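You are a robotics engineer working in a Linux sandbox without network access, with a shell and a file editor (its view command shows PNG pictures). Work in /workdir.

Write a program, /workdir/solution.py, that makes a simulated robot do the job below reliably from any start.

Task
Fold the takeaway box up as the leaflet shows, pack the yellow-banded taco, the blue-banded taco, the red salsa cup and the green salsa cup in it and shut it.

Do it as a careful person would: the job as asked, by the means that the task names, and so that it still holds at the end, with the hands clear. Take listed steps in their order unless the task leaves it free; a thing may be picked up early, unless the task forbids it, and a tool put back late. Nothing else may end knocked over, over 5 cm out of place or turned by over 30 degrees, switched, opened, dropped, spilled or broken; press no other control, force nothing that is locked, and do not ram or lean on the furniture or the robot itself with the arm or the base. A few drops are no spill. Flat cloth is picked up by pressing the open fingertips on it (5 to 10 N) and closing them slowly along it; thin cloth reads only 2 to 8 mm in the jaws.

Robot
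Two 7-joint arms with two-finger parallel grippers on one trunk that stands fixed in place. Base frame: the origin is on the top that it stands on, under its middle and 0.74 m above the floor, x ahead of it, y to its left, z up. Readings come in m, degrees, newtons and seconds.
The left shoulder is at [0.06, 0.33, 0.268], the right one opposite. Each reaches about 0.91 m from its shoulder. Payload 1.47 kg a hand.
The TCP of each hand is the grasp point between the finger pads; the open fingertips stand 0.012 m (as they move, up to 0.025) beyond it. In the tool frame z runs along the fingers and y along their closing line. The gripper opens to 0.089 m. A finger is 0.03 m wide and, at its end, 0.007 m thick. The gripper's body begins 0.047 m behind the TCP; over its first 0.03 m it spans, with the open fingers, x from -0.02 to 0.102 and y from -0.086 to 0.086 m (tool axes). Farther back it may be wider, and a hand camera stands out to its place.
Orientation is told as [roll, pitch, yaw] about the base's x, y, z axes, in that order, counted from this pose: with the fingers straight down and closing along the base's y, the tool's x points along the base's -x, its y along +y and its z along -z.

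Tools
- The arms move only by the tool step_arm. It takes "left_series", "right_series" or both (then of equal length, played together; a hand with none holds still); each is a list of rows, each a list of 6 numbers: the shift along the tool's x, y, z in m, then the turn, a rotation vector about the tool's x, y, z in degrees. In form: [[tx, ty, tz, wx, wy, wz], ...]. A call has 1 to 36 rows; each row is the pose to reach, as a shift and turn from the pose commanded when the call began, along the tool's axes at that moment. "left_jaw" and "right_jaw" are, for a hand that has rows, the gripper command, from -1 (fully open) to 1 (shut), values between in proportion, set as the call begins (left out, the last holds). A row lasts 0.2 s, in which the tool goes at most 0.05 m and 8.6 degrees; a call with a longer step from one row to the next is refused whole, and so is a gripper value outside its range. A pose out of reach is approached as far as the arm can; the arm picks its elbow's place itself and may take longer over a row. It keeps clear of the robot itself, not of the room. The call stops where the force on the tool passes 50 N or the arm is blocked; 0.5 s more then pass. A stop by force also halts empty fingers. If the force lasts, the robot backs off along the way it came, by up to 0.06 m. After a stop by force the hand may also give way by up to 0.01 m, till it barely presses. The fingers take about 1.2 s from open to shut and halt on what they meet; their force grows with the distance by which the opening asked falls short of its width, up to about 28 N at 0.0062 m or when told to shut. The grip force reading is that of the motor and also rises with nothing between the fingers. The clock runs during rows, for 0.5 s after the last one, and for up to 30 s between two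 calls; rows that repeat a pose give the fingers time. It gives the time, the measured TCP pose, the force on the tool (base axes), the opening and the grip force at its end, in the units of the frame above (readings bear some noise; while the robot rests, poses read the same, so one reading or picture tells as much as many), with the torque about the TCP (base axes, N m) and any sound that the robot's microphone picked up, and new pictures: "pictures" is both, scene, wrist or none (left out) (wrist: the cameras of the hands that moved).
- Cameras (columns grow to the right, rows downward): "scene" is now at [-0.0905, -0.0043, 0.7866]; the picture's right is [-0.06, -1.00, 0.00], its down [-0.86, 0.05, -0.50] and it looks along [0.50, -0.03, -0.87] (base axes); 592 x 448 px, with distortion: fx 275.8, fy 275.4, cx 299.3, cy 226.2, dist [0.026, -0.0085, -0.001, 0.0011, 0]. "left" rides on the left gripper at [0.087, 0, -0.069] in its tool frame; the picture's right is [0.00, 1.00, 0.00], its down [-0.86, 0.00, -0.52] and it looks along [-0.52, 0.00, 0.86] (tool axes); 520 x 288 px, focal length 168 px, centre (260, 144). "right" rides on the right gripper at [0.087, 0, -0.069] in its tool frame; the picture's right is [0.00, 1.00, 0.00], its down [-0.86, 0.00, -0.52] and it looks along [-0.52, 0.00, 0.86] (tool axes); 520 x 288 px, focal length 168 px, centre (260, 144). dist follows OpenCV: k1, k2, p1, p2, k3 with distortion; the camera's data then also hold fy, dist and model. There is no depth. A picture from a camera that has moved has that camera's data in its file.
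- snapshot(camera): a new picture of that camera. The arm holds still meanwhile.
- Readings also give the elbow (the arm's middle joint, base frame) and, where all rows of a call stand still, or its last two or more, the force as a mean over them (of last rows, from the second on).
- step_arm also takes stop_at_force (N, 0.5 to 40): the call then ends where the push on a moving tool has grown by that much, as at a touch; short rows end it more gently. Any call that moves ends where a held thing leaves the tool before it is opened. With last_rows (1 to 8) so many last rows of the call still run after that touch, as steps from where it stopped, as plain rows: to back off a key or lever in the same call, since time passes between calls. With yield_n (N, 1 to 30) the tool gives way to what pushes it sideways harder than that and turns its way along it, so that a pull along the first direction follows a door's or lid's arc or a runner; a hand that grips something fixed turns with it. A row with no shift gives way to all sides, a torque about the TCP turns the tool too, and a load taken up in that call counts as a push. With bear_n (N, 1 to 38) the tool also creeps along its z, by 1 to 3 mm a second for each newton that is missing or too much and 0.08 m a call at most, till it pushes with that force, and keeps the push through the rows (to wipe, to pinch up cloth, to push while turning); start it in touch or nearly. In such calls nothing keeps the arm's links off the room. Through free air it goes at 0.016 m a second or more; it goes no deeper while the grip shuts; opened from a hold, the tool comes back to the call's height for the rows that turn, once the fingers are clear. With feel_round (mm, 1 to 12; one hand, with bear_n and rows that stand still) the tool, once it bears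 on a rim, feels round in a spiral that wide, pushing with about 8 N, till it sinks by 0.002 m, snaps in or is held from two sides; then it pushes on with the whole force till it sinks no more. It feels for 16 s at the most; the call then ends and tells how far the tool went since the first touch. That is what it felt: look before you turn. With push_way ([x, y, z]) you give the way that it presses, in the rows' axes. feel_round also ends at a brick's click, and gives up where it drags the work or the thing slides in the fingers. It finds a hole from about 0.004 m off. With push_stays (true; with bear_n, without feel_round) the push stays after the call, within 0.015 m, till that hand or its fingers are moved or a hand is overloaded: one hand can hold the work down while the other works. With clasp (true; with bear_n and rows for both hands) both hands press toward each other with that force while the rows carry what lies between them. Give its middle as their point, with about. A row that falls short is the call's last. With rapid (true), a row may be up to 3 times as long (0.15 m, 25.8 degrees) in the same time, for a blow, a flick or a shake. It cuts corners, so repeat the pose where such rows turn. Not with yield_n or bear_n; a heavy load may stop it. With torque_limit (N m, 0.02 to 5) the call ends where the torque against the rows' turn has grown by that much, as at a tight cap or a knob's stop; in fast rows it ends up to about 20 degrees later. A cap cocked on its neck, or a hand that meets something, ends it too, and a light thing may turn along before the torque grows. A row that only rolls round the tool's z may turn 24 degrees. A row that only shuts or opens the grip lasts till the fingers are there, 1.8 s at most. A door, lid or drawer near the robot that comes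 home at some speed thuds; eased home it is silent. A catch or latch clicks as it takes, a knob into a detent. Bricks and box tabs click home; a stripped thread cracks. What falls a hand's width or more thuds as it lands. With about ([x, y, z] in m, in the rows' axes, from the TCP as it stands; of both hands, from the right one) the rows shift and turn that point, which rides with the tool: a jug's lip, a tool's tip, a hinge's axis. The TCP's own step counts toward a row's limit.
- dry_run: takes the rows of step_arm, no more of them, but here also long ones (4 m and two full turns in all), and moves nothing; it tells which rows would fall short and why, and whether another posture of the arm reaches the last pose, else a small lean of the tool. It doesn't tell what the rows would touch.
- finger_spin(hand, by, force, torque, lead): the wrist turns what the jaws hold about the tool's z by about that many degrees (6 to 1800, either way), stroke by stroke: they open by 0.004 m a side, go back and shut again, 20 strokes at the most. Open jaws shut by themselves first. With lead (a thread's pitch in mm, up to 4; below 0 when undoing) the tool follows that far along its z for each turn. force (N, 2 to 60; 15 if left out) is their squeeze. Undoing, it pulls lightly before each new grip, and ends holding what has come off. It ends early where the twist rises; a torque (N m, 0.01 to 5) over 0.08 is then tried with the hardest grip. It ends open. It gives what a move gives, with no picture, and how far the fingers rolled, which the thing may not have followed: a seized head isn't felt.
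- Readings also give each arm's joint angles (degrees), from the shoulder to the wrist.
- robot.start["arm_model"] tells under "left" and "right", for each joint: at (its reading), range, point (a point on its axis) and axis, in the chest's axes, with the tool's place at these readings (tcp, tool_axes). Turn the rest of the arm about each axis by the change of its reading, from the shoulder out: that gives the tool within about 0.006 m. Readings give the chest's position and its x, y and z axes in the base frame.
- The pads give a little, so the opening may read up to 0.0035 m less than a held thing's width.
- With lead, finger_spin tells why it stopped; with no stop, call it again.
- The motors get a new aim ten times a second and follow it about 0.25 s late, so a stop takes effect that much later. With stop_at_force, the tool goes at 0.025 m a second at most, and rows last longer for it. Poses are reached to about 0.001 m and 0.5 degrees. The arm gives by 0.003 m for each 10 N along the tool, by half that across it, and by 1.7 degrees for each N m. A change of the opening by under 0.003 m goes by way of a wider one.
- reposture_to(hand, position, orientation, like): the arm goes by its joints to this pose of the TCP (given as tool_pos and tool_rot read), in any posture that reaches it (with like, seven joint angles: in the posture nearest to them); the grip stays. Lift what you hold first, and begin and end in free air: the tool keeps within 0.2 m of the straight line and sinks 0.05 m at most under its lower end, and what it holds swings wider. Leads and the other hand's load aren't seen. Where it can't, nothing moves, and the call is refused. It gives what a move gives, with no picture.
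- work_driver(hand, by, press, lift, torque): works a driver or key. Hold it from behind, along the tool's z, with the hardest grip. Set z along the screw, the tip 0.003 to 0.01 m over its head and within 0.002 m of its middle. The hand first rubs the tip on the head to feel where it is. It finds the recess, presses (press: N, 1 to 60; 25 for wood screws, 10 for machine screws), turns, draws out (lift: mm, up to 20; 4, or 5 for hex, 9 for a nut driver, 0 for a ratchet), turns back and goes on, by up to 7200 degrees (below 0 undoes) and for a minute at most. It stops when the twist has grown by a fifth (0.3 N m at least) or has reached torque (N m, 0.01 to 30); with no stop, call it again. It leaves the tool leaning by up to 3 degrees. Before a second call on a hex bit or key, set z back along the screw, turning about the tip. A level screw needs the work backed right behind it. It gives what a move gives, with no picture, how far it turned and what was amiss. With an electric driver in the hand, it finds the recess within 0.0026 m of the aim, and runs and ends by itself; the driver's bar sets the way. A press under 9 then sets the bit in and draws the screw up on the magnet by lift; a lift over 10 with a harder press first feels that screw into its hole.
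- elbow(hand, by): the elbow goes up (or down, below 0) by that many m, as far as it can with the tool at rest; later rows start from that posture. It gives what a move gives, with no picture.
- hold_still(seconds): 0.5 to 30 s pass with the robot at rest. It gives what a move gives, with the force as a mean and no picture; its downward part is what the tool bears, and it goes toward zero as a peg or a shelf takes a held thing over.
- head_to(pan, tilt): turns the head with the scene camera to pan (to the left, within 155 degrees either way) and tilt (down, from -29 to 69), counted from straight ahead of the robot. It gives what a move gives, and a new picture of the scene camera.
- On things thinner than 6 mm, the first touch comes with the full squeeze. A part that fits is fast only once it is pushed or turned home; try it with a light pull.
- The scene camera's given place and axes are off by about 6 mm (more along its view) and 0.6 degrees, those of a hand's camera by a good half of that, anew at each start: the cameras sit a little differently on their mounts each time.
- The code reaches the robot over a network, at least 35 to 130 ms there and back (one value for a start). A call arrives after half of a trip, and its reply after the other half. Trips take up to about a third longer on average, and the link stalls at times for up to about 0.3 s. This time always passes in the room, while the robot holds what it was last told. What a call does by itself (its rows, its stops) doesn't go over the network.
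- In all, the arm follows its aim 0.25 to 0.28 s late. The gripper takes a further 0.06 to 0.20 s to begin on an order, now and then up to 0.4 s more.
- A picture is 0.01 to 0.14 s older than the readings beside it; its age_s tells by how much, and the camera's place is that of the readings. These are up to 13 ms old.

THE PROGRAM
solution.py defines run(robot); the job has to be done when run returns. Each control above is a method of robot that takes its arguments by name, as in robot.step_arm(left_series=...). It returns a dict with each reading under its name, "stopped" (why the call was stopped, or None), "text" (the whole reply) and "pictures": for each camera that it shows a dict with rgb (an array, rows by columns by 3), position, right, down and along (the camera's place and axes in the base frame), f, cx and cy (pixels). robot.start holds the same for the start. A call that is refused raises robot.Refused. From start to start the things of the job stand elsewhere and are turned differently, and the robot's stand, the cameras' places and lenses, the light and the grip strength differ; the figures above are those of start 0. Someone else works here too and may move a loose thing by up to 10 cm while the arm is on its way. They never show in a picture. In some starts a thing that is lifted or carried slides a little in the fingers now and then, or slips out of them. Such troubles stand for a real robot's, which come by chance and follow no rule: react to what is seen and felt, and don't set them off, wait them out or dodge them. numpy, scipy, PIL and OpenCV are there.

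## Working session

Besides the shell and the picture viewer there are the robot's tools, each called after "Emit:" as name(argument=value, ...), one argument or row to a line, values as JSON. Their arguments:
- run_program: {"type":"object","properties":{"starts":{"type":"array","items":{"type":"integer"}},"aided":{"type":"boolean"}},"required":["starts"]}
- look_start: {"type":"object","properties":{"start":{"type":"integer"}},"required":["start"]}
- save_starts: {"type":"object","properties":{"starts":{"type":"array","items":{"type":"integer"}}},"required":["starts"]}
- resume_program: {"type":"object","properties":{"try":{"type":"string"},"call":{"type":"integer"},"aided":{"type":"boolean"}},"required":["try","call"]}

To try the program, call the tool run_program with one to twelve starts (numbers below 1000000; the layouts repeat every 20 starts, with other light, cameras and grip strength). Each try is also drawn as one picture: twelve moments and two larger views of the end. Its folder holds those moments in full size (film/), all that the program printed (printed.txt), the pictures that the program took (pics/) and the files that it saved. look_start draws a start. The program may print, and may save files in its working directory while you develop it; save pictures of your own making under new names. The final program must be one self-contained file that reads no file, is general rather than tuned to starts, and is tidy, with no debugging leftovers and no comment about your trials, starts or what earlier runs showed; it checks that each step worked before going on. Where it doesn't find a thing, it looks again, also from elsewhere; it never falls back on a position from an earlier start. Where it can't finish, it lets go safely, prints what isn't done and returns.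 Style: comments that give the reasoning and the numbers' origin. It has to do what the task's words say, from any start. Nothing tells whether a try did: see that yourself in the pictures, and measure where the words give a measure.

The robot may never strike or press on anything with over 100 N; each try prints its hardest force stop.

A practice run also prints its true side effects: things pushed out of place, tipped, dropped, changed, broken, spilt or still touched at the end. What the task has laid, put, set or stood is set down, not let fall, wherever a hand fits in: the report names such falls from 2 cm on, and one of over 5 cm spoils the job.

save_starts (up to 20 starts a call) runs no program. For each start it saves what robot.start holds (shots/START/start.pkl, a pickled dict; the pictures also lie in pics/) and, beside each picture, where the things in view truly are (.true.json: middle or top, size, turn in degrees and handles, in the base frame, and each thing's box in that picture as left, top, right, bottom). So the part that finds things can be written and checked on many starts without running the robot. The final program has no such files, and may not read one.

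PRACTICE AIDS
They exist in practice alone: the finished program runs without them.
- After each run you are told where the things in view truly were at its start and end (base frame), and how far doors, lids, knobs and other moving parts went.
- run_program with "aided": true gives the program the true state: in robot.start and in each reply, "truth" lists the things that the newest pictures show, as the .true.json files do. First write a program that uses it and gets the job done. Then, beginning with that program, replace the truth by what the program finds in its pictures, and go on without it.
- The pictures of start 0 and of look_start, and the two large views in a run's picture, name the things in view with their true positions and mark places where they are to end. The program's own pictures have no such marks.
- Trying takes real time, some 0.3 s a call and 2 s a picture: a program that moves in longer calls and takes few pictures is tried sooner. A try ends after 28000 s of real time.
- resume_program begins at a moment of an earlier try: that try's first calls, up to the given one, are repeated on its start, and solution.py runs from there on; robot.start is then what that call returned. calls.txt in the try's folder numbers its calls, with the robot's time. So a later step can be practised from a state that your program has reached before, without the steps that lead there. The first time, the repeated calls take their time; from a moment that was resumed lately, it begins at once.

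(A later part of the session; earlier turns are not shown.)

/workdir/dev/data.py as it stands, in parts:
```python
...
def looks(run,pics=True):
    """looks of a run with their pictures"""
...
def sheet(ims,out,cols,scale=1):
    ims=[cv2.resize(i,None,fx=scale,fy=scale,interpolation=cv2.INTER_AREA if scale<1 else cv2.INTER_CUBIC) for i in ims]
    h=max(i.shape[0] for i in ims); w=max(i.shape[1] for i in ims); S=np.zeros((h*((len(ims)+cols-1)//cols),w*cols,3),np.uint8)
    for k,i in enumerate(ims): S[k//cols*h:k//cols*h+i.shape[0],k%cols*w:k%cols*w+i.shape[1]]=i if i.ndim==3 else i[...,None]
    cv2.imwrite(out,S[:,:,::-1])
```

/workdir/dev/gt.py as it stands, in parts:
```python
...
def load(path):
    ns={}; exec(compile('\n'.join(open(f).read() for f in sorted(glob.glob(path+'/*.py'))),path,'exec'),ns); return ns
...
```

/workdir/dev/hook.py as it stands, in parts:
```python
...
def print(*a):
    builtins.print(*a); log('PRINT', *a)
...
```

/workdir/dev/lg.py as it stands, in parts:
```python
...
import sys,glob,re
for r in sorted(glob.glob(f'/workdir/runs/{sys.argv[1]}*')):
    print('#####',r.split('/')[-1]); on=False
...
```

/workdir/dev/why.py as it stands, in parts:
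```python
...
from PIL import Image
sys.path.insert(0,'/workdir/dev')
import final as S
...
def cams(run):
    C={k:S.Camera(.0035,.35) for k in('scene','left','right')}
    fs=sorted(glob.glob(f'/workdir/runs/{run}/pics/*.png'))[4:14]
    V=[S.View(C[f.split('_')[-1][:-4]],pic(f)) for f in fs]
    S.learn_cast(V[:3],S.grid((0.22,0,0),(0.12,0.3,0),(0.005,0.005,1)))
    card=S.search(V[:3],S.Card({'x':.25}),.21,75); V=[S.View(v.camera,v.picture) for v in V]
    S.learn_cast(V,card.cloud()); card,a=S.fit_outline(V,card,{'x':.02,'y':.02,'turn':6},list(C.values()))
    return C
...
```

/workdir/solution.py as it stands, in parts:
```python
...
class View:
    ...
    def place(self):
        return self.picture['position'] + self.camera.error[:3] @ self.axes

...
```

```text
truly, at the start (base frame, m): takeaway box middle [0.277, 0.038, 0.002], turned 80.0 degrees; yellow-banded taco middle [0.093, -0.197, 0.014], turned 5.0 degrees; takeaway box inside top [0.273, 0.039, 0.003], turned 80.0 degrees; blue-banded taco middle [0.212, -0.279, 0.014], turned 111.0 degrees; red salsa cup middle [0.233, 0.344, 0.015], turned 48.0 degrees; green salsa cup middle [0.306, 0.318, 0.015], turned -81.0 degrees; takeaway box left front ear middle [0.345, -0.099, 0.002], turned to -0.0 degrees (shut 90.0, open 0.0); takeaway box right inner wall middle [0.31, 0.227, 0.002], turned to 0.0 degrees (shut 90.0, open 0.0); takeaway box right wall top middle [0.305, 0.196, 0.002], turned to 0.0 degrees (shut 90.0, open 0.0); takeaway box right front ear middle [0.389, 0.144, 0.002], turned to -0.0 degrees (shut 90.0, open 0.0); takeaway box left outer wall middle [0.254, -0.087, 0.002], turned to 0.0 degrees (shut 90.0, open 0.0); takeaway box left wall top middle [0.248, -0.119, 0.002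], turned to 0.0 degrees (shut 90.0, open 0.0); takeaway box front wall middle [0.368, 0.022, 0.002], turned to 0.0 degrees (shut 90.0, open 0.0); takeaway box left inner wall middle [0.243, -0.15, 0.002], turned to 0.0 degrees (shut 90.0, open 0.0); takeaway box right outer wall middle [0.299, 0.164, 0.002], turned to 0.0 degrees (shut 90.0, open 0.0); takeaway box left back ear middle [0.164, -0.067, 0.002], turned to 0.0 degrees (shut 90.0, open 0.0)
truly, at the end (base frame, m): takeaway box left wall top middle [0.327, -0.095, 0.06], turned to 89.2 degrees (shut 90.0, open 0.0); takeaway box right wall top middle [0.325, 0.096, 0.06], turned to 86.9 degrees (shut 90.0, open 0.0); takeaway box left lid wing middle [0.327, -0.085, 0.036], turned to 94.5 degrees (shut 90.0, open 0.0); takeaway box left outer wall middle [0.327, -0.098, 0.031], turned to 89.5 degrees (shut 90.0, open 0.0); takeaway box right lid wing middle [0.326, 0.086, 0.036], turned to 95.0 degrees (shut 90.0, open 0.0); takeaway box right outer wall middle [0.325, 0.099, 0.031], turned to 89.5 degrees (shut 90.0, open 0.0); takeaway box left inner wall middle [0.327, -0.091, 0.031], turned to 90.1 degrees (shut 90.0, open 0.0); takeaway box right inner wall middle [0.325, 0.092, 0.031], turned to 92.4 degrees (shut 90.0, open 0.0); takeaway box lid middle [0.326, 0.001, 0.057], turned to 90.8 degrees (shut 90.0, open 0.0); takeaway box front wall middle [0.391, 0.001, 0.03], turned to 88.6 degrees (shut 90.0, open 0.0); takeaway box back wall middle [0.263, 0.0, 0.031], turned to 91.3 degrees (shut 90.0, open 0.0)
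truly, parts that move: takeaway box left front ear turns from 90 (shut) to 0 (open) degrees: -0 at the start, -52.2 to 152 on the way, 89.5 at the end; takeaway box right inner wall turns from 90 (shut) to 0 (open) degrees: 0 at the start, 0 to 108.6 on the way, 92.4 at the end; takeaway box right wall top turns from 90 (shut) to 0 (open) degrees: 0 at the start, 0 to 98.1 on the way, 86.9 at the end; takeaway box right front ear turns from 90 (shut) to 0 (open) degrees: -0 at the start, -52.2 to 138.6 on the way, 89.5 at the end; takeaway box left outer wall turns from 90 (shut) to 0 (open) degrees: 0 at the start, 0 to 90.4 on the way, 89.5 at the end; takeaway box left wall top turns from 90 (shut) to 0 (open) degrees: 0 at the start, 0 to 98.1 on the way, 89.2 at the end; takeaway box front wall turns from 90 (shut) to 0 (open) degrees: 0 at the start, 0 to 152.9 on the way, 88.6 at the end; takeaway box left inner wall turns from 90 (shut) to 0 (open) degrees: 0 at the start, 0 to 109 on the way, 90.1 at the end
The box is folded, packed and shut.

start 1021: the program ran to its end; ended at 1134 s after 556 calls; force stops 0; side effects: none; picture: runs/100_start1021/film.png
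truly, at the start (base frame, m): takeaway box middle [0.256, 0.061, 0.002], turned 109.0 degrees; yellow-banded taco middle [0.146, -0.191, 0.014], turned 112.0 degrees; takeaway box inside top [0.252, 0.06, 0.003], turned 109.0 degrees; blue-banded taco middle [0.301, -0.331, 0.014], turned 68.0 degrees; green salsa cup middle [0.336, 0.418, 0.015], turned 117.0 degrees; takeaway box left front ear middle [0.383, -0.025, 0.002], turned to -0.0 degrees (shut 90.0, open 0.0); takeaway box front wall middle [0.343, 0.092, 0.002], turned to 0.0 degrees (shut 90.0, open 0.0); takeaway box left outer wall middle [0.298, -0.059, 0.002], turned to 0.0 degrees (shut 90.0, open 0.0); takeaway box left wall top middle [0.309, -0.09, 0.002], turned to 0.0 degrees (shut 90.0, open 0.0); takeaway box left inner wall middle [0.32, -0.12, 0.002], turned to 0.0 degrees (shut 90.0, open 0.0); takeaway box left back ear middle [0.21, -0.086, 0.002], turned to 0.0 degrees (shut 90.0, open 0.0); takeaway box right front ear middle [0.301, 0.208, 0.002], turned to -0.0 degrees (shut 90.0, open 0.0); takeaway box back wall middle [0.168, 0.03, 0.002], turned to -0.0 degrees (shut 90.0, open 0.0)
truly, at the end (base frame, m): takeaway box right wall top middle [0.33, 0.091, 0.06], turned to 89.7 degrees (shut 90.0, open 0.0); takeaway box left wall top middle [0.325, -0.099, 0.06], turned to 86.7 degrees (shut 90.0, open 0.0); takeaway box right outer wall middle [0.33, 0.095, 0.031], turned to 89.5 degrees (shut 90.0, open 0.0); takeaway box right lid wing middle [0.33, 0.081, 0.036], turned to 94.5 degrees (shut 90.0, open 0.0); takeaway box left lid wing middle [0.326, -0.089, 0.036], turned to 96.3 degrees (shut 90.0, open 0.0); takeaway box left outer wall middle [0.325, -0.102,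 0.031], turned to 89.5 degrees (shut 90.0, open 0.0); takeaway box right inner wall middle [0.33, 0.087, 0.031], turned to 89.6 degrees (shut 90.0, open 0.0); takeaway box left inner wall middle [0.325, -0.095, 0.031], turned to 92.6 degrees (shut 90.0, open 0.0); takeaway box lid middle [0.327, -0.004, 0.057], turned to 90.8 degrees (shut 90.0, open 0.0); takeaway box front wall middle [0.392, -0.006, 0.03], turned to 89.0 degrees (shut 90.0, open 0.0); takeaway box back wall middle [0.264, -0.002, 0.031], turned to 91.3 degrees (shut 90.0, open 0.0)
truly, parts that move: takeaway box left front ear turns from 90 (shut) to 0 (open) degrees: -0 at the start, -54.3 to 151 on the way, 89.6 at the end; takeaway box front wall turns from 90 (shut) to 0 (open) degrees: 0 at the start, 0 to 153.5 on the way, 89 at the end; takeaway box left outer wall turns from 90 (shut) to 0 (open) degrees: 0 at the start, 0 to 90.4 on the way, 89.5 at the end; takeaway box left wall top turns from 90 (shut) to 0 (open) degrees: 0 at the start, 0 to 98.1 on the way, 86.7 at the end; takeaway box left inner wall turns from 90 (shut) to 0 (open) degrees: 0 at the start, 0 to 109.4 on the way, 92.6 at the end; takeaway box left back ear turns from 90 (shut) to 0 (open) degrees: 0 at the start, -27.8 to 145.1 on the way, 89.5 at the end; takeaway box right front ear turns from 90 (shut) to 0 (open) degrees: -0 at the start, -54.3 to 149 on the way, 89.6 at the end; takeaway box back wall turns from 90 (shut) to 0 (open) degrees: -0 at the start, -0 to 147.8 on the way, 91.3 at the end
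The box is folded, packed and shut.

start 1022: the program ran to its end; ended at 1095 s after 537 calls; force stops 0; side effects: none; picture: runs/100_start1022/film.png
truly, at the start (base frame, m): takeaway box middle [0.255, -0.086, 0.002], turned 79.0 degrees; yellow-banded taco middle [0.343, -0.319, 0.014], turned -39.0 degrees; takeaway box inside top [0.251, -0.085, 0.003], turned 79.0 degrees; blue-banded taco middle [0.219, -0.377, 0.014], turned -79.0 degrees; red salsa cup middle [0.098, 0.193, 0.015], turned -146.0 degrees; green salsa cup middle [0.19, 0.233, 0.015], turned 37.0 degrees; takeaway box right front ear middle [0.368, 0.019, 0.002], turned to -0.0 degrees (shut 90.0, open 0.0); takeaway box front wall middle [0.346, -0.103, 0.002], turned to 0.0 degrees (shut 90.0, open 0.0); takeaway box right outer wall middle [0.279, 0.04, 0.002], turned to 0.0 degrees (shut 90.0, open 0.0); takeaway box right wall top middle [0.285, 0.071, 0.002], turned to 0.0 degrees (shut 90.0, open 0.0); takeaway box right inner wall middle [0.291, 0.103, 0.002], turned to 0.0 degrees (shut 90.0, open 0.0); takeaway box left front ear middle [0.322, -0.224, 0.002], turned to -0.0 degrees (shut 90.0, open 0.0); takeaway box left inner wall middle [0.219, -0.274, 0.002], turned to 0.0 degrees (shut 90.0, open 0.0); takeaway box left wall top middle [0.225, -0.243, 0.002], turned to 0.0 degrees (shut 90.0, open 0.0); takeaway box right back ear middle [0.188, 0.053, 0.002], turned to 0.0 degrees (shut 90.0, open 0.0); takeaway box left outer wall middle [0.231, -0.211, 0.002], turned to 0.0 degrees (shut 90.0, open 0.0)
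truly, at the end (base frame, m): takeaway box right wall top middle [0.328, 0.094, 0.06], turned to 86.3 degrees (shut 90.0, open 0.0); takeaway box left wall top middle [0.318, -0.096, 0.06], turned to 82.6 degrees (shut 90.0, open 0.0); takeaway box right outer wall middle [0.329, 0.097, 0.031], turned to 89.5 degrees (shut 90.0, open 0.0); takeaway box right lid wing middle [0.328, 0.083, 0.036], turned to 96.8 degrees (shut 90.0, open 0.0); takeaway box right inner wall middle [0.328, 0.09, 0.031], turned to 92.9 degrees (shut 90.0, open 0.0); takeaway box left outer wall middle [0.317, -0.1, 0.031], turned to 89.6 degrees (shut 90.0, open 0.0); takeaway box left inner wall middle [0.318, -0.093, 0.032], turned to 96.6 degrees (shut 90.0, open 0.0); takeaway box lid middle [0.323, -0.001, 0.057], turned to 90.8 degrees (shut 90.0, open 0.0); takeaway box front wall middle [0.387, -0.005, 0.03], turned to 89.0 degrees (shut 90.0, open 0.0); takeaway box back wall middle [0.26, 0.002, 0.031], turned to 91.3 degrees (shut 90.0, open 0.0)
truly, parts that move: takeaway box right front ear turns from 90 (shut) to 0 (open) degrees: -0 at the start, -58.8 to 150.6 on the way, 89.6 at the end; takeaway box front wall turns from 90 (shut) to 0 (open) degrees: 0 at the start, 0 to 154.8 on the way, 89 at the end; takeaway box right outer wall turns from 90 (shut) to 0 (open) degrees: 0 at the start, -0.1 to 90.4 on the way, 89.5 at the end; takeaway box right wall top turns from 90 (shut) to 0 (open) degrees: 0 at the start, 0 to 98 on the way, 86.3 at the end; takeaway box right inner wall turns from 90 (shut) to 0 (open) degrees: 0 at the start, 0 to 109.7 on the way, 92.9 at the end; takeaway box left front ear turns from 90 (shut) to 0 (open) degrees: -0 at the start,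 -58.8 to 149.5 on the way, 89.6 at the end; takeaway box left inner wall turns from 90 (shut) to 0 (open) degrees: 0 at the start, 0 to 109.2 on the way, 96.6 at the end; takeaway box left wall top turns from 90 (shut) to 0 (open) degrees: 0 at the start, 0 to 98.2 on the way, 82.6 at the end
The box is folded, packed and shut.
```

```bash
cd /workdir; cp solution.py dev/final_100.py; rm -rf dev/src_100; cp -r src dev/src_100; cat > dev/ends.py <<'E'
"""ends.py RUN: for each try the last clear look into the open box, and the last picture of it"""
import sys,glob,json,os,numpy as np,cv2
sys.path.insert(0,'/workdir/dev'); from data import sheet
ims=[]
for run in sorted(glob.glob(f'/workdir/runs/{sys.argv[1]}*')):
    fs=sorted(glob.glob(run+'/pics/*.png')); L=[f for f in fs if 'left' in f]
    # reviews are triples scene,left,right; the last ones: wing, wing, crease, shut (and push back)
    rev=[fs[i+1] for i in range(len(fs)-2) if 'scene' in fs[i] and 'left' in fs[i+1] and 'right' in fs[i+2] and int(os.path.basename(fs[i+2])[:3])-int(os.path.basename(fs[i])[:3])==2]
    pushed=json.load(open(rev[-1].replace('.png','.json')))['position'][0]
    a=cv2.imread(rev[-int(sys.argv[2]) if len(sys.argv)>2 else -4])[:,:,::-1]; b=cv2.imread(rev[-1])[:,:,::-1]
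    g=lambda i:(255*(i[20:220,130:390]/255.)**.7).astype(np.uint8)
    im=np.hstack([g(a),g(b)]).copy(); cv2.putText(im,run.split('start')[1],(3,14),0,.5,(255,255,0),1); ims.append(im)
sheet(ims,'/tmp/a.png',3,1)
E
python3 dev/ends.py 100
```

```text
(no output)
```

View /tmp/a.png

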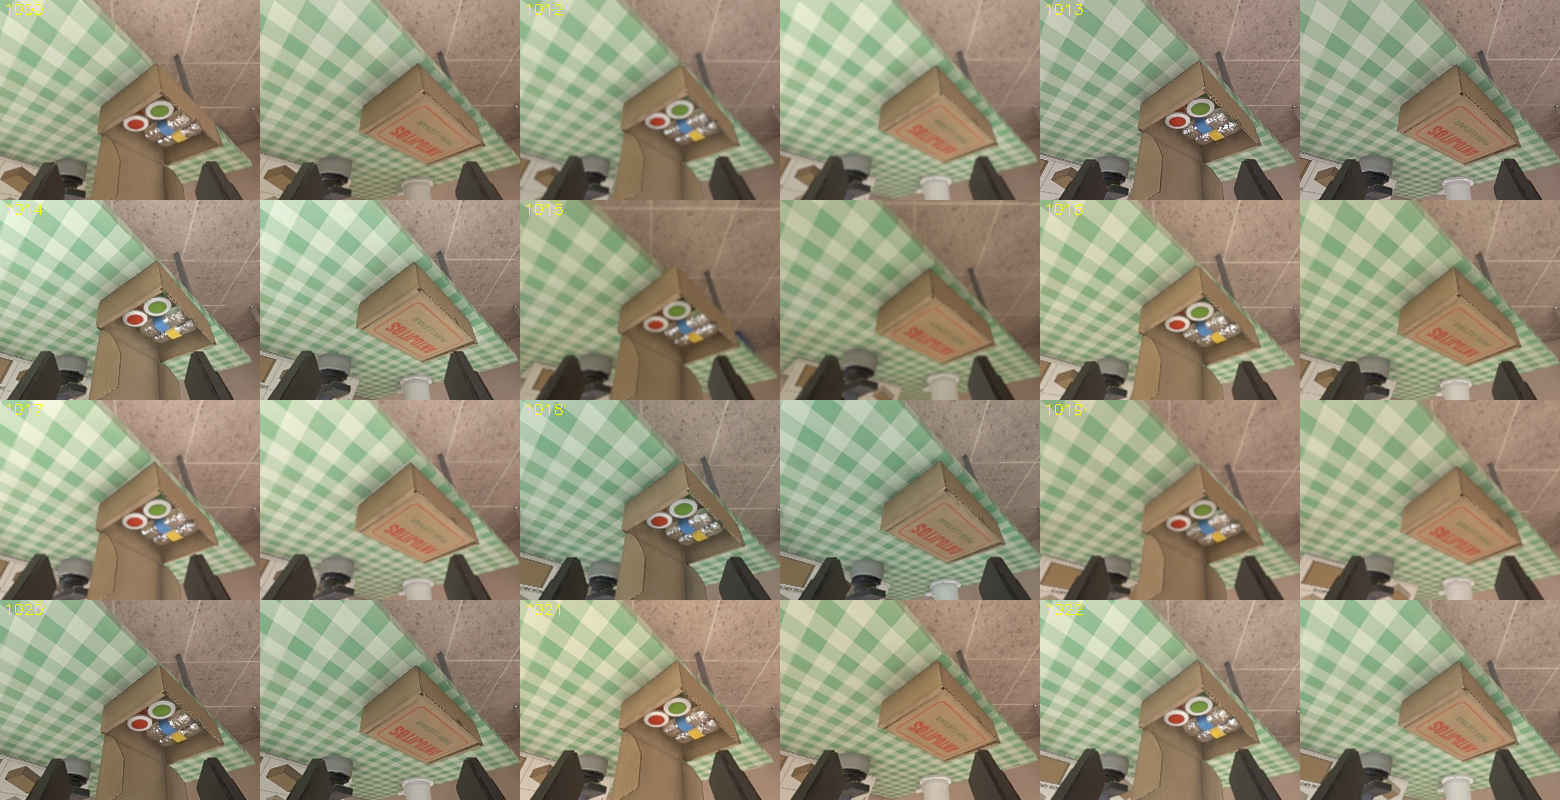

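View /workdir/runs/100_start1016/film.png

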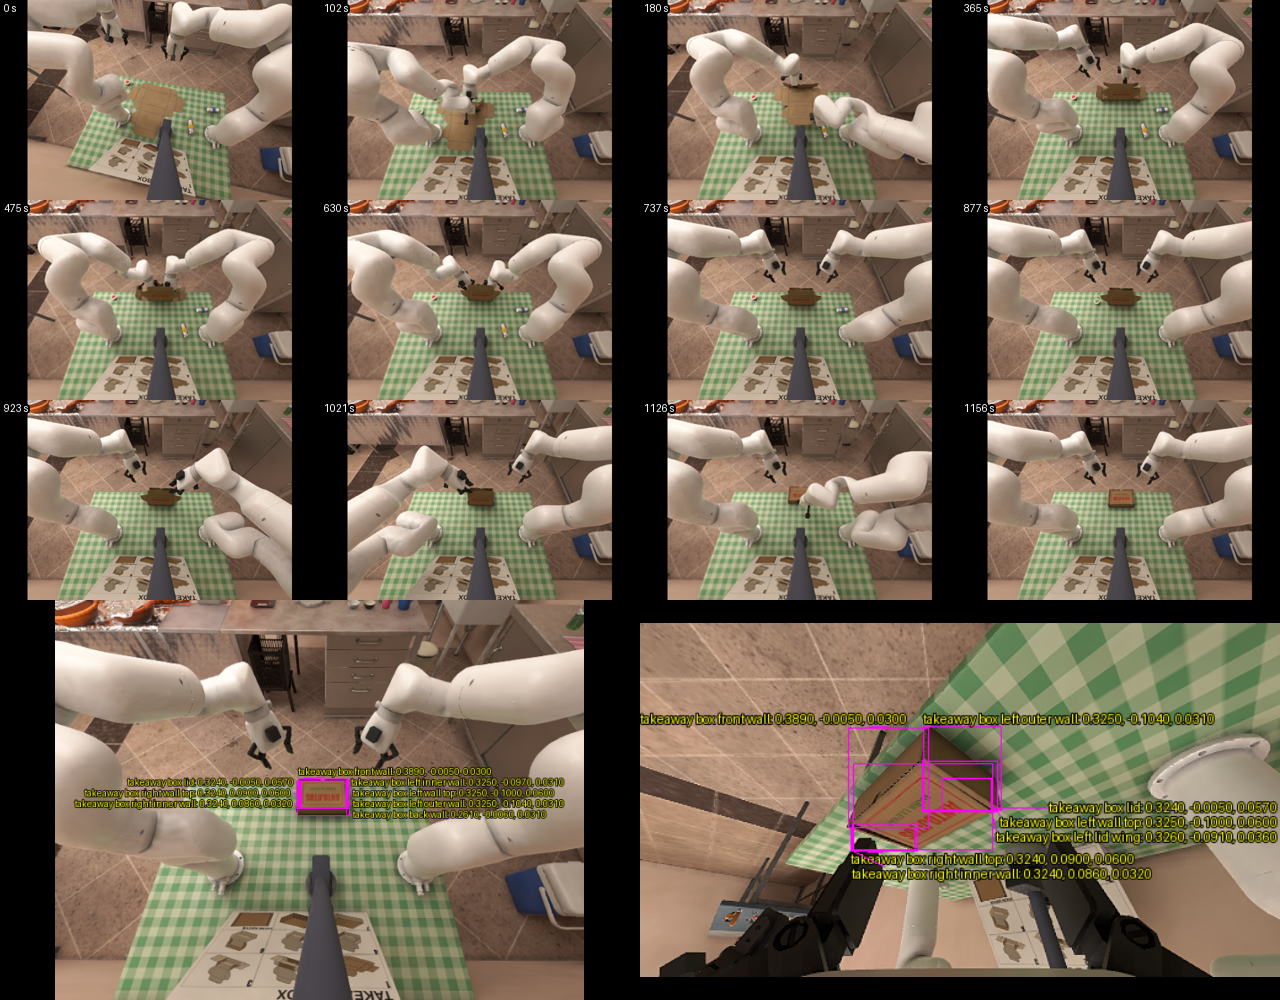

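```bash
cd /workdir; python3 - <<'E'
import sys,glob; sys.path.insert(0,'dev')
from data import *
for run in sorted(glob.glob('/workdir/runs/091*'))+sorted(glob.glob('/workdir/runs/089*'))[:6]:
    o=[]
    L=looks(run,False)
    for side in ('left','right'):
        v=[(round(l['t']),t['now']) for l in L if min(l['tabs'].values())>=2 for t in l['truth'] if t['name'].endswith(side+' wall top')]
        o.append(' '.join(f'{a}:{b:.0f}' for a,b in v[::max(1,len(v)//4)]+v[-1:]))
    print(run[-8:],L[-1]['tabs'],' | '.join(o))
E
for r in runs/100_start10{13,14,17}; do grep -ci click $r/calls.txt; done; sed -n 300,303p runs/100_start1017/calls.txt | cut -c1-200
```

```text
start302 {'left': 2, 'right': 2} 722:86 794:86 874:86 985:86 1185:86 | 722:92 794:92 874:92 985:92 1185:92
start305 {'left': 2, 'right': 2} 673:90 794:90 884:90 959:90 1135:90 1206:90 | 673:82 794:82 884:82 959:82 1135:82 1206:82
start306 {'left': 2, 'right': 2} 688:82 763:82 836:82 947:82 1145:82 | 688:87 763:87 836:87 947:87 1145:87
start308 {'left': 2, 'right': 2} 662:89 785:89 877:89 958:89 1194:89 1208:89 | 662:92 785:92 877:92 958:92 1194:92 1208:92
start309 {'left': 2, 'right': 2} 700:86 780:86 850:86 924:86 1155:86 1176:86 | 700:86 780:86 850:86 924:86 1155:86 1176:86
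start310 {'left': 2, 'right': 2} 656:90 759:90 831:90 936:90 1131:90 | 656:89 755:89 819:89 893:89 1131:89 1131:89
start311 {'left': 2, 'right': 2} 791:90 866:90 939:90 1021:90 1270:90 1270:90 | 791:87 866:87 939:87 1021:87 1270:87 1270:87
start315 {'left': 2, 'right': 2} 712:87 787:87 871:87 978:87 1174:87 | 712:88 787:88 871:88 978:88 1174:88
start317 {'left': 2, 'right': 2} 722:82 796:82 863:82 939:82 1170:82 1192:82 | 722:91 796:91 863:91 939:91 1170:91 1192:91
start319 {'left': 2, 'right': 2} 684:87 766:87 838:87 913:87 1145:87 1166:87 | 684:84 766:84 838:84 913:84 1145:84 1166:84
start330 {'left': 2, 'right': 2} 687:81 800:81 874:81 982:81 1179:81 | 687:82 797:82 862:82 939:82 1179:82 1179:82
start350 {'left': 2, 'right': 2} 651:85 755:85 828:85 894:85 1130:85 1130:85 | 651:81 752:81 816:81 888:81 1117:82 1130:82
start201 {'left': 2, 'right': 2} 735:84 831:84 897:84 1008:84 1208:84 | 735:88 831:88 897:88 1008:88 1208:88
start203 {'left': 2, 'right': 2} 683:83 756:83 817:83 889:83 1114:83 1134:83 | 683:89 756:89 817:89 889:89 1114:89 1134:89
start204 {'left': 2, 'right': 2} 678:87 768:87 842:87 942:87 1140:87 | 678:86 768:86 842:86 942:86 1140:86
start209 {'left': 2, 'right': 2} 687:88 764:88 832:88 901:88 1128:88 1147:88 | 687:88 764:88 832:88 901:88 1128:88 1147:88
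start210 {'left': 2, 'right': 2} 854:87 956:87 1019:87 1094:87 1329:87 1329:87 | 854:86 956:86 1019:86 1094:86 1329:86 1329:86
start212 {'left': 2, 'right': 2} 668:84 764:84 829:84 904:84 1143:84 1143:84 | 668:87 764:87 829:87 904:87 1143:87 1143:87
0
0
0
300 651.9 s snapshot
301 655.6 s step_arm
302 658.0 s step_arm
303 661.2 s step_arm
```

Emit:
run_program(
  starts=[2003,2004,2005,2006,2007,2008,2009,2010,2011,2026,2031,2035],
  aided=false,
)

```text
start 2003: the program ran to its end; ended at 1143 s after 547 calls; force stops 0; side effects: none; picture: runs/101_start2003/film.png
truly, at the start (base frame, m): takeaway box middle [0.226, 0.087, 0.002], turned 87.0 degrees; yellow-banded taco middle [0.222, -0.231, 0.014], turned -47.0 degrees; takeaway box inside top [0.222, 0.087, 0.003], turned 87.0 degrees; blue-banded taco middle [0.277, -0.345, 0.014], turned 19.0 degrees; red salsa cup middle [0.364, 0.384, 0.015], turned -133.0 degrees; green salsa cup middle [0.182, 0.369, 0.015], turned 155.0 degrees; takeaway box left front ear middle [0.313, -0.04, 0.002], turned to -0.0 degrees (shut 90.0, open 0.0); takeaway box front wall middle [0.319, 0.083, 0.002], turned to 0.0 degrees (shut 90.0, open 0.0); takeaway box left wall top middle [0.219, -0.073, 0.002], turned to 0.0 degrees (shut 90.0, open 0.0); takeaway box left outer wall middle [0.221, -0.04, 0.002], turned to 0.0 degrees (shut 90.0, open 0.0); takeaway box left inner wall middle [0.218, -0.104, 0.002], turned to 0.0 degrees (shut 90.0, open 0.0); takeaway box right front ear middle [0.324, 0.206, 0.002], turned to -0.0 degrees (shut 90.0, open 0.0); takeaway box right inner wall middle [0.235, 0.279, 0.002], turned to 0.0 degrees (shut 90.0, open 0.0); takeaway box right wall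 top middle [0.234, 0.247, 0.002], turned to 0.0 degrees (shut 90.0, open 0.0); takeaway box left back ear middle [0.129, -0.032, 0.002], turned to 0.0 degrees (shut 90.0, open 0.0); takeaway box right outer wall middle [0.232, 0.215, 0.002], turned to 0.0 degrees (shut 90.0, open 0.0)
truly, at the end (base frame, m): takeaway box left wall top middle [0.331, -0.094, 0.06], turned to 87.5 degrees (shut 90.0, open 0.0); takeaway box right wall top middle [0.322, 0.096, 0.06], turned to 84.3 degrees (shut 90.0, open 0.0); takeaway box left lid wing middle [0.331, -0.084, 0.036], turned to 93.7 degrees (shut 90.0, open 0.0); takeaway box left outer wall middle [0.331, -0.097, 0.031], turned to 89.5 degrees (shut 90.0, open 0.0); takeaway box left inner wall middle [0.331, -0.09, 0.031], turned to 91.8 degrees (shut 90.0, open 0.0); takeaway box right lid wing middle [0.323, 0.086, 0.036], turned to 96.0 degrees (shut 90.0, open 0.0); takeaway box right outer wall middle [0.321, 0.099, 0.031], turned to 89.5 degrees (shut 90.0, open 0.0); takeaway box right inner wall middle [0.322, 0.092, 0.032], turned to 94.9 degrees (shut 90.0, open 0.0); takeaway box lid middle [0.326, 0.001, 0.057], turned to 90.8 degrees (shut 90.0, open 0.0); takeaway box front wall middle [0.391, 0.004, 0.03], turned to 89.1 degrees (shut 90.0, open 0.0); takeaway box back wall middle [0.263, -0.002, 0.031], turned to 91.3 degrees (shut 90.0, open 0.0)
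truly, parts that move: takeaway box left front ear turns from 90 (shut) to 0 (open) degrees: -0 at the start, -53.5 to 151.4 on the way, 89.6 at the end; takeaway box front wall turns from 90 (shut) to 0 (open) degrees: 0 at the start, 0 to 153.2 on the way, 89.1 at the end; takeaway box left wall top turns from 90 (shut) to 0 (open) degrees: 0 at the start, 0 to 98.1 on the way, 87.5 at the end; takeaway box left outer wall turns from 90 (shut) to 0 (open) degrees: 0 at the start, 0 to 90.4 on the way, 89.5 at the end; takeaway box left inner wall turns from 90 (shut) to 0 (open) degrees: 0 at the start, 0 to 109 on the way, 91.8 at the end; takeaway box right front ear turns from 90 (shut) to 0 (open) degrees: -0 at the start, -53.5 to 150.7 on the way, 89.6 at the end; takeaway box right inner wall turns from 90 (shut) to 0 (open) degrees: 0 at the start, -1.1 to 110 on the way, 94.9 at the end; takeaway box right wall top turns from 90 (shut) to 0 (open) degrees: 0 at the start, 0 to 97.9 on the way, 84.3 at the end
The box is folded, packed and shut.

start 2004: the program ran to its end; ended at 1137 s after 546 calls; force stops 0; side effects: none; picture: runs/101_start2004/film.png
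truly, at the start (base frame, m): takeaway box middle [0.273, 0.063, 0.002], turned 92.0 degrees; yellow-banded taco middle [0.268, -0.254, 0.014], turned -49.0 degrees; takeaway box inside top [0.269, 0.063, 0.003], turned 92.0 degrees; blue-banded taco middle [0.151, -0.193, 0.014], turned -50.0 degrees; red salsa cup middle [0.314, 0.408, 0.015], turned -126.0 degrees; takeaway box left front ear middle [0.369, -0.057, 0.002], turned to -0.0 degrees (shut 90.0, open 0.0); takeaway box front wall middle [0.365, 0.066, 0.002], turned to 0.0 degrees (shut 90.0, open 0.0); takeaway box left outer wall middle [0.277, -0.065, 0.002], turned to 0.0 degrees (shut 90.0, open 0.0); takeaway box left wall top middle [0.278, -0.097, 0.002], turned to 0.0 degrees (shut 90.0, open 0.0); takeaway box left inner wall middle [0.279, -0.129, 0.002], turned to 0.0 degrees (shut 90.0, open 0.0); takeaway box left back ear middle [0.185, -0.064, 0.002], turned to 0.0 degrees (shut 90.0, open 0.0); takeaway box right front ear middle [0.36, 0.189, 0.002], turned to -0.0 degrees (shut 90.0, open 0.0); takeaway box right inner wall middle [0.266, 0.254, 0.002], turned to 0.0 degrees (shut 90.0, open 0.0); takeaway box back wall middle [0.18, 0.06, 0.002], turned to -0.0 degrees (shut 90.0, open 0.0); takeaway box right wall top middle [0.267, 0.223, 0.002], turned to 0.0 degrees (shut 90.0, open 0.0); takeaway box right outer wall middle [0.268, 0.19, 0.002], turned to 0.0 degrees (shut 90.0, open 0.0)
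truly, at the end (base frame, m): takeaway box left wall top middle [0.328, -0.094, 0.06], turned to 84.2 degrees (shut 90.0, open 0.0); takeaway box right wall top middle [0.324, 0.096, 0.06], turned to 88.9 degrees (shut 90.0, open 0.0); takeaway box left lid wing middle [0.328, -0.084, 0.036], turned to 94.0 degrees (shut 90.0, open 0.0); takeaway box left outer wall middle [0.328, -0.097, 0.031], turned to 89.5 degrees (shut 90.0, open 0.0); takeaway box right lid wing middle [0.324, 0.085, 0.036], turned to 96.7 degrees (shut 90.0, open 0.0); takeaway box right outer wall middle [0.323, 0.1, 0.031], turned to 89.5 degrees (shut 90.0, open 0.0); takeaway box left inner wall middle [0.328, -0.09, 0.032], turned to 95.1 degrees (shut 90.0, open 0.0); takeaway box right inner wall middle [0.324, 0.092, 0.031], turned to 90.4 degrees (shut 90.0, open 0.0); takeaway box lid middle [0.326, 0.001, 0.057], turned to 90.7 degrees (shut 90.0, open 0.0); takeaway box front wall middle [0.39, 0.003, 0.03], turned to 89.0 degrees (shut 90.0, open 0.0); takeaway box back wall middle [0.262, 0.0, 0.031], turned to 91.3 degrees (shut 90.0, open 0.0)
truly, parts that move: takeaway box left front ear turns from 90 (shut) to 0 (open) degrees: -0 at the start, -46.7 to 151.4 on the way, 89.6 at the end; takeaway box front wall turns from 90 (shut) to 0 (open) degrees: 0 at the start, 0 to 151.4 on the way, 89 at the end; takeaway box left outer wall turns from 90 (shut) to 0 (open) degrees: 0 at the start, 0 to 90.4 on the way, 89.5 at the end; takeaway box left wall top turns from 90 (shut) to 0 (open) degrees: 0 at the start, 0 to 97.8 on the way, 84.2 at the end; takeaway box left inner wall turns from 90 (shut) to 0 (open) degrees: 0 at the start, 0 to 109.5 on the way, 95.1 at the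 end; takeaway box left back ear turns from 90 (shut) to 0 (open) degrees: 0 at the start, -27.8 to 140.4 on the way, 89.5 at the end; takeaway box right front ear turns from 90 (shut) to 0 (open) degrees: -0 at the start, -46.7 to 148.5 on the way, 89.6 at the end; takeaway box right inner wall turns from 90 (shut) to 0 (open) degrees: 0 at the start, -1.1 to 109.9 on the way, 90.4 at the end
The box is folded, packed and shut.

start 2005: the program ran to its end; ended at 1203 s after 554 calls; force stops 0; side effects: none; picture: runs/101_start2005/film.png
truly, at the start (base frame, m): takeaway box middle [0.25, 0.051, 0.002], turned 86.0 degrees; yellow-banded taco middle [0.077, -0.144, 0.014], turned 110.0 degrees; takeaway box inside top [0.246, 0.051, 0.003], turned 86.0 degrees; blue-banded taco middle [0.208, -0.247, 0.014], turned -72.0 degrees; red salsa cup middle [0.276, 0.365, 0.015], turned 160.0 degrees; green salsa cup middle [0.314, 0.476, 0.015], turned 38.0 degrees; takeaway box front wall middle [0.343, 0.044, 0.002], turned to 0.0 degrees (shut 90.0, open 0.0); takeaway box left front ear middle [0.333, -0.079, 0.002], turned to -0.0 degrees (shut 90.0, open 0.0); takeaway box right front ear middle [0.351, 0.167, 0.002], turned to -0.0 degrees (shut 90.0, open 0.0); takeaway box left outer wall middle [0.241, -0.076, 0.002], turned to 0.0 degrees (shut 90.0, open 0.0); takeaway box left wall top middle [0.238, -0.108, 0.002], turned to 0.0 degrees (shut 90.0, open 0.0); takeaway box right inner wall middle [0.264, 0.242, 0.002], turned to 0.0 degrees (shut 90.0, open 0.0); takeaway box left inner wall middle [0.236, -0.14, 0.002], turned to 0.0 degrees (shut 90.0, open 0.0); takeaway box right outer wall middle [0.26, 0.178, 0.002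], turned to 0.0 degrees (shut 90.0, open 0.0); takeaway box right wall top middle [0.262, 0.21, 0.002], turned to 0.0 degrees (shut 90.0, open 0.0); takeaway box back wall middle [0.157, 0.058, 0.002], turned to -0.0 degrees (shut 90.0, open 0.0)
truly, at the end (base frame, m): takeaway box right wall top middle [0.325, 0.097, 0.06], turned to 81.2 degrees (shut 90.0, open 0.0); takeaway box left wall top middle [0.323, -0.093, 0.06], turned to 90.4 degrees (shut 90.0, open 0.0); takeaway box right outer wall middle [0.325, 0.1, 0.031], turned to 89.6 degrees (shut 90.0, open 0.0); takeaway box right inner wall middle [0.325, 0.093, 0.032], turned to 98.0 degrees (shut 90.0, open 0.0); takeaway box left lid wing middle [0.324, -0.083, 0.036], turned to 95.2 degrees (shut 90.0, open 0.0); takeaway box left outer wall middle [0.323, -0.097, 0.031], turned to 89.5 degrees (shut 90.0, open 0.0); takeaway box left inner wall middle [0.323, -0.09, 0.031], turned to 88.9 degrees (shut 90.0, open 0.0); takeaway box lid middle [0.324, 0.002, 0.057], turned to 90.8 degrees (shut 90.0, open 0.0); takeaway box front wall middle [0.389, 0.001, 0.03], turned to 89.0 degrees (shut 90.0, open 0.0); takeaway box back wall middle [0.261, 0.003, 0.031], turned to 91.3 degrees (shut 90.0, open 0.0)
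truly, parts that move: takeaway box front wall turns from 90 (shut) to 0 (open) degrees: 0 at the start, 0 to 151.6 on the way, 89 at the end; takeaway box left front ear turns from 90 (shut) to 0 (open) degrees: -0 at the start, -47.4 to 149.8 on the way, 89.6 at the end; takeaway box right front ear turns from 90 (shut) to 0 (open) degrees: -0 at the start, -47.4 to 149.7 on the way, 89.6 at the end; takeaway box left outer wall turns from 90 (shut) to 0 (open) degrees: 0 at the start, 0 to 90.4 on the way, 89.5 at the end; takeaway box left wall top turns from 90 (shut) to 0 (open) degrees: 0 at the start, 0 to 98.3 on the way, 90.4 at the end; takeaway box right inner wall turns from 90 (shut) to 0 (open) degrees: 0 at the start, 0 to 110 on the way, 98 at the end; takeaway box left inner wall turns from 90 (shut) to 0 (open) degrees: 0 at the start, 0 to 109.7 on the way, 88.9 at the end; takeaway box right outer wall turns from 90 (shut) to 0 (open) degrees: 0 at the start, -0.1 to 90.3 on the way, 89.6 at the end
The box is folded, packed and shut.

start 2006: the program ran to its end; ended at 1120 s after 545 calls; force stops 0; side effects: none; picture: runs/101_start2006/film.png
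truly, at the start (base frame, m): takeaway box middle [0.182, -0.067, 0.002], turned 120.0 degrees; yellow-banded taco middle [0.23, -0.381, 0.014], turned -167.0 degrees; takeaway box inside top [0.178, -0.069, 0.003], turned 120.0 degrees; blue-banded taco middle [0.112, -0.494, 0.014], turned -22.0 degrees; red salsa cup middle [0.284, 0.193, 0.015], turned 54.0 degrees; green salsa cup middle [0.2, 0.218, 0.015], turned 139.0 degrees; takeaway box left front ear middle [0.323, -0.128, 0.002], turned to -0.0 degrees (shut 90.0, open 0.0); takeaway box front wall middle [0.262, -0.02, 0.002], turned to 0.0 degrees (shut 90.0, open 0.0); takeaway box left outer wall middle [0.246, -0.177, 0.002], turned to 0.0 degrees (shut 90.0, open 0.0); takeaway box left wall top middle [0.262, -0.205, 0.002], turned to 0.0 degrees (shut 90.0, open 0.0); takeaway box right front ear middle [0.199, 0.086, 0.002], turned to -0.0 degrees (shut 90.0, open 0.0); takeaway box left inner wall middle [0.278, -0.233, 0.002], turned to 0.0 degrees (shut 90.0, open 0.0)
truly, at the end (base frame, m): takeaway box left wall top middle [0.276, -0.114, 0.06], turned to 86.8 degrees (shut 90.0, open 0.0); takeaway box right wall top middle [0.273, 0.076, 0.06], turned to 88.7 degrees (shut 90.0, open 0.0); takeaway box left lid wing middle [0.276, -0.104, 0.036], turned to 94.8 degrees (shut 90.0, open 0.0); takeaway box left outer wall middle [0.276, -0.118, 0.031], turned to 89.5 degrees (shut 90.0, open 0.0); takeaway box left inner wall middle [0.276, -0.111, 0.031], turned to 92.5 degrees (shut 90.0, open 0.0); takeaway box right lid wing middle [0.274, 0.066, 0.036], turned to 93.7 degrees (shut 90.0, open 0.0); takeaway box right outer wall middle [0.273, 0.079, 0.031], turned to 89.5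 degrees (shut 90.0, open 0.0); takeaway box right inner wall middle [0.273, 0.072, 0.031], turned to 90.6 degrees (shut 90.0, open 0.0); takeaway box lid middle [0.274, -0.019, 0.057], turned to 90.8 degrees (shut 90.0, open 0.0); takeaway box front wall middle [0.339, -0.018, 0.03], turned to 89.1 degrees (shut 90.0, open 0.0); takeaway box back wall middle [0.211, -0.02, 0.031], turned to 91.3 degrees (shut 90.0, open 0.0)
truly, parts that move: takeaway box left front ear turns from 90 (shut) to 0 (open) degrees: -0 at the start, -54.7 to 151 on the way, 89.6 at the end; takeaway box front wall turns from 90 (shut) to 0 (open) degrees: 0 at the start, 0 to 153.6 on the way, 89.1 at the end; takeaway box left outer wall turns from 90 (shut) to 0 (open) degrees: 0 at the start, -0.1 to 90.1 on the way, 89.5 at the end; takeaway box left wall top turns from 90 (shut) to 0 (open) degrees: 0 at the start, 0 to 98 on the way, 86.8 at the end; takeaway box right front ear turns from 90 (shut) to 0 (open) degrees: -0 at the start, -54.7 to 150.3 on the way, 89.6 at the end; takeaway box left inner wall turns from 90 (shut) to 0 (open) degrees: 0 at the start, 0 to 110.3 on the way, 92.5 at the end; takeaway box right inner wall turns from 90 (shut) to 0 (open) degrees: 0 at the start, 0 to 109.9 on the way, 90.6 at the end; takeaway box right wall top turns from 90 (shut) to 0 (open) degrees: 0 at the start, 0 to 98.1 on the way, 88.7 at the end
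The box is folded, packed and shut.

start 2007: the program ran to its end; ended at 1185 s after 541 calls; force stops 0; side effects: none; picture: runs/101_start2007/film.png
truly, at the start (base frame, m): takeaway box middle [0.276, 0.055, 0.002], turned 64.0 degrees; yellow-banded taco middle [0.079, -0.191, 0.014], turned 58.0 degrees; takeaway box inside top [0.272, 0.056, 0.003], turned 64.0 degrees; blue-banded taco middle [0.269, -0.307, 0.014], turned -139.0 degrees; red salsa cup middle [0.346, 0.324, 0.015], turned 79.0 degrees; green salsa cup middle [0.202, 0.375, 0.015], turned -73.0 degrees; takeaway box right inner wall middle [0.359, 0.227, 0.002], turned to 0.0 degrees (shut 90.0, open 0.0); takeaway box right wall top middle [0.345, 0.199, 0.002], turned to 0.0 degrees (shut 90.0, open 0.0); takeaway box right front ear middle [0.412, 0.126, 0.002], turned to -0.0 degrees (shut 90.0, open 0.0); takeaway box right outer wall middle [0.331, 0.169, 0.002], turned to 0.0 degrees (shut 90.0, open 0.0); takeaway box left front ear middle [0.305, -0.096, 0.002], turned to -0.0 degrees (shut 90.0, open 0.0); takeaway box right back ear middle [0.246, 0.206, 0.002], turned to 0.0 degrees (shut 90.0, open 0.0); takeaway box front wall middle [0.359, 0.014, 0.002], turned to 0.0 degrees (shut 90.0, open 0.0); takeaway box left outer wall middle [0.22, -0.06, 0.002], turned to 0.0 degrees (shut 90.0, open 0.0); takeaway box left wall top middle [0.206, -0.089, 0.002], turned to 0.0 degrees (shut 90.0, open 0.0); takeaway box left inner wall middle [0.192, -0.118, 0.002], turned to 0.0 degrees (shut 90.0, open 0.0)
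truly, at the end (base frame, m): takeaway box left wall top middle [0.325, -0.095, 0.06], turned to 86.9 degrees (shut 90.0, open 0.0); takeaway box right wall top middle [0.318, 0.096, 0.06], turned to 81.4 degrees (shut 90.0, open 0.0); takeaway box left lid wing middle [0.325, -0.084, 0.036], turned to 96.0 degrees (shut 90.0, open 0.0); takeaway box left outer wall middle [0.325, -0.098, 0.031], turned to 89.5 degrees (shut 90.0, open 0.0); takeaway box left inner wall middle [0.325, -0.091, 0.031], turned to 92.4 degrees (shut 90.0, open 0.0); takeaway box right outer wall middle [0.318, 0.099, 0.031], turned to 89.6 degrees (shut 90.0, open 0.0); takeaway box right inner wall middle [0.318, 0.092, 0.032], turned to 97.8 degrees (shut 90.0, open 0.0); takeaway box lid middle [0.321, 0.001, 0.057], turned to 90.8 degrees (shut 90.0, open 0.0); takeaway box front wall middle [0.386, 0.003, 0.03], turned to 89.0 degrees (shut 90.0, open 0.0); takeaway box back wall middle [0.258, -0.002, 0.031], turned to 91.3 degrees (shut 90.0, open 0.0)
truly, parts that move: takeaway box right inner wall turns from 90 (shut) to 0 (open) degrees: 0 at the start, 0 to 109.7 on the way, 97.8 at the end; takeaway box right wall top turns from 90 (shut) to 0 (open) degrees: 0 at the start, 0 to 98 on the way, 81.4 at the end; takeaway box right front ear turns from 90 (shut) to 0 (open) degrees: -0 at the start, -63.6 to 152.1 on the way, 89.6 at the end; takeaway box right outer wall turns from 90 (shut) to 0 (open) degrees: 0 at the start, -0.1 to 90.3 on the way, 89.6 at the end; takeaway box left front ear turns from 90 (shut) to 0 (open) degrees: -0 at the start, -63.6 to 152.1 on the way, 89.6 at the end; takeaway box right back ear turns from 90 (shut) to 0 (open) degrees: 0 at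 the start, -24.9 to 147.9 on the way, 89.5 at the end; takeaway box front wall turns from 90 (shut) to 0 (open) degrees: 0 at the start, 0 to 156.3 on the way, 89 at the end; takeaway box left outer wall turns from 90 (shut) to 0 (open) degrees: 0 at the start, 0 to 90.4 on the way, 89.5 at the end
The box is folded, packed and shut.

start 2008: the program ran to its end; ended at 1156 s after 552 calls; force stops 0; side effects: none; picture: runs/101_start2008/film.png
truly, at the start (base frame, m): takeaway box middle [0.259, 0.098, 0.002], turned 115.0 degrees; yellow-banded taco middle [0.043, -0.164, 0.014], turned 147.0 degrees; takeaway box inside top [0.255, 0.097, 0.003], turned 115.0 degrees; blue-banded taco middle [0.303, -0.311, 0.014], turned -159.0 degrees; red salsa cup middle [0.329, 0.368, 0.015], turned 52.0 degrees; green salsa cup middle [0.2, 0.377, 0.015], turned -117.0 degrees; takeaway box right front ear middle [0.29, 0.249, 0.002], turned to -0.0 degrees (shut 90.0, open 0.0); takeaway box left front ear middle [0.394, 0.025, 0.002], turned to -0.0 degrees (shut 90.0, open 0.0); takeaway box front wall middle [0.343, 0.137, 0.002], turned to 0.0 degrees (shut 90.0, open 0.0); takeaway box right inner wall middle [0.178, 0.272, 0.002], turned to 0.0 degrees (shut 90.0, open 0.0); takeaway box right wall top middle [0.191, 0.243, 0.002], turned to 0.0 degrees (shut 90.0, open 0.0); takeaway box left inner wall middle [0.339, -0.075, 0.002], turned to 0.0 degrees (shut 90.0, open 0.0); takeaway box right outer wall middle [0.205, 0.214, 0.002], turned to 0.0 degrees (shut 90.0, open 0.0); takeaway box left wall top middle [0.326, -0.047, 0.002], turned to 0.0 degrees (shut 90.0, open 0.0); takeaway box left outer wall middle [0.312,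 -0.017, 0.002], turned to 0.0 degrees (shut 90.0, open 0.0); takeaway box left back ear middle [0.227, -0.052, 0.002], turned to 0.0 degrees (shut 90.0, open 0.0)
truly, at the end (base frame, m): takeaway box right wall top middle [0.325, 0.09, 0.059], turned to 92.7 degrees (shut 90.0, open 0.0); takeaway box left wall top middle [0.324, -0.101, 0.06], turned to 84.5 degrees (shut 90.0, open 0.0); takeaway box right outer wall middle [0.325, 0.093, 0.031], turned to 89.5 degrees (shut 90.0, open 0.0); takeaway box right lid wing middle [0.326, 0.079, 0.036], turned to 95.9 degrees (shut 90.0, open 0.0); takeaway box left lid wing middle [0.324, -0.09, 0.036], turned to 95.7 degrees (shut 90.0, open 0.0); takeaway box left outer wall middle [0.324, -0.104, 0.031], turned to 89.5 degrees (shut 90.0, open 0.0); takeaway box left inner wall middle [0.324, -0.097, 0.032], turned to 94.8 degrees (shut 90.0, open 0.0); takeaway box right inner wall middle [0.325, 0.086, 0.031], turned to 86.6 degrees (shut 90.0, open 0.0); takeaway box lid middle [0.324, -0.006, 0.057], turned to 90.8 degrees (shut 90.0, open 0.0); takeaway box front wall middle [0.389, -0.006, 0.03], turned to 89.1 degrees (shut 90.0, open 0.0); takeaway box back wall middle [0.261, -0.005, 0.031], turned to 91.3 degrees (shut 90.0, open 0.0)
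truly, parts that move: takeaway box right front ear turns from 90 (shut) to 0 (open) degrees: -0 at the start, -59.1 to 150.8 on the way, 89.6 at the end; takeaway box left front ear turns from 90 (shut) to 0 (open) degrees: -0 at the start, -59.1 to 150.3 on the way, 89.6 at the end; takeaway box front wall turns from 90 (shut) to 0 (open) degrees: 0 at the start, 0 to 154.9 on the way, 89.1 at the end; takeaway box right inner wall turns from 90 (shut) to 0 (open) degrees: 0 at the start, 0 to 109.8 on the way, 86.6 at the end; takeaway box right wall top turns from 90 (shut) to 0 (open) degrees: 0 at the start, 0 to 98.1 on the way, 92.7 at the end; takeaway box left inner wall turns from 90 (shut) to 0 (open) degrees: 0 at the start, 0 to 109.7 on the way, 94.8 at the end; takeaway box right outer wall turns from 90 (shut) to 0 (open) degrees: 0 at the start, -0.1 to 90.4 on the way, 89.5 at the end; takeaway box left wall top turns from 90 (shut) to 0 (open) degrees: 0 at the start, 0 to 98.4 on the way, 84.5 at the end
The box is folded, packed and shut.

start 2009: the program ran to its end; ended at 1185 s after 550 calls; force stops 0; side effects: none; picture: runs/101_start2009/film.png
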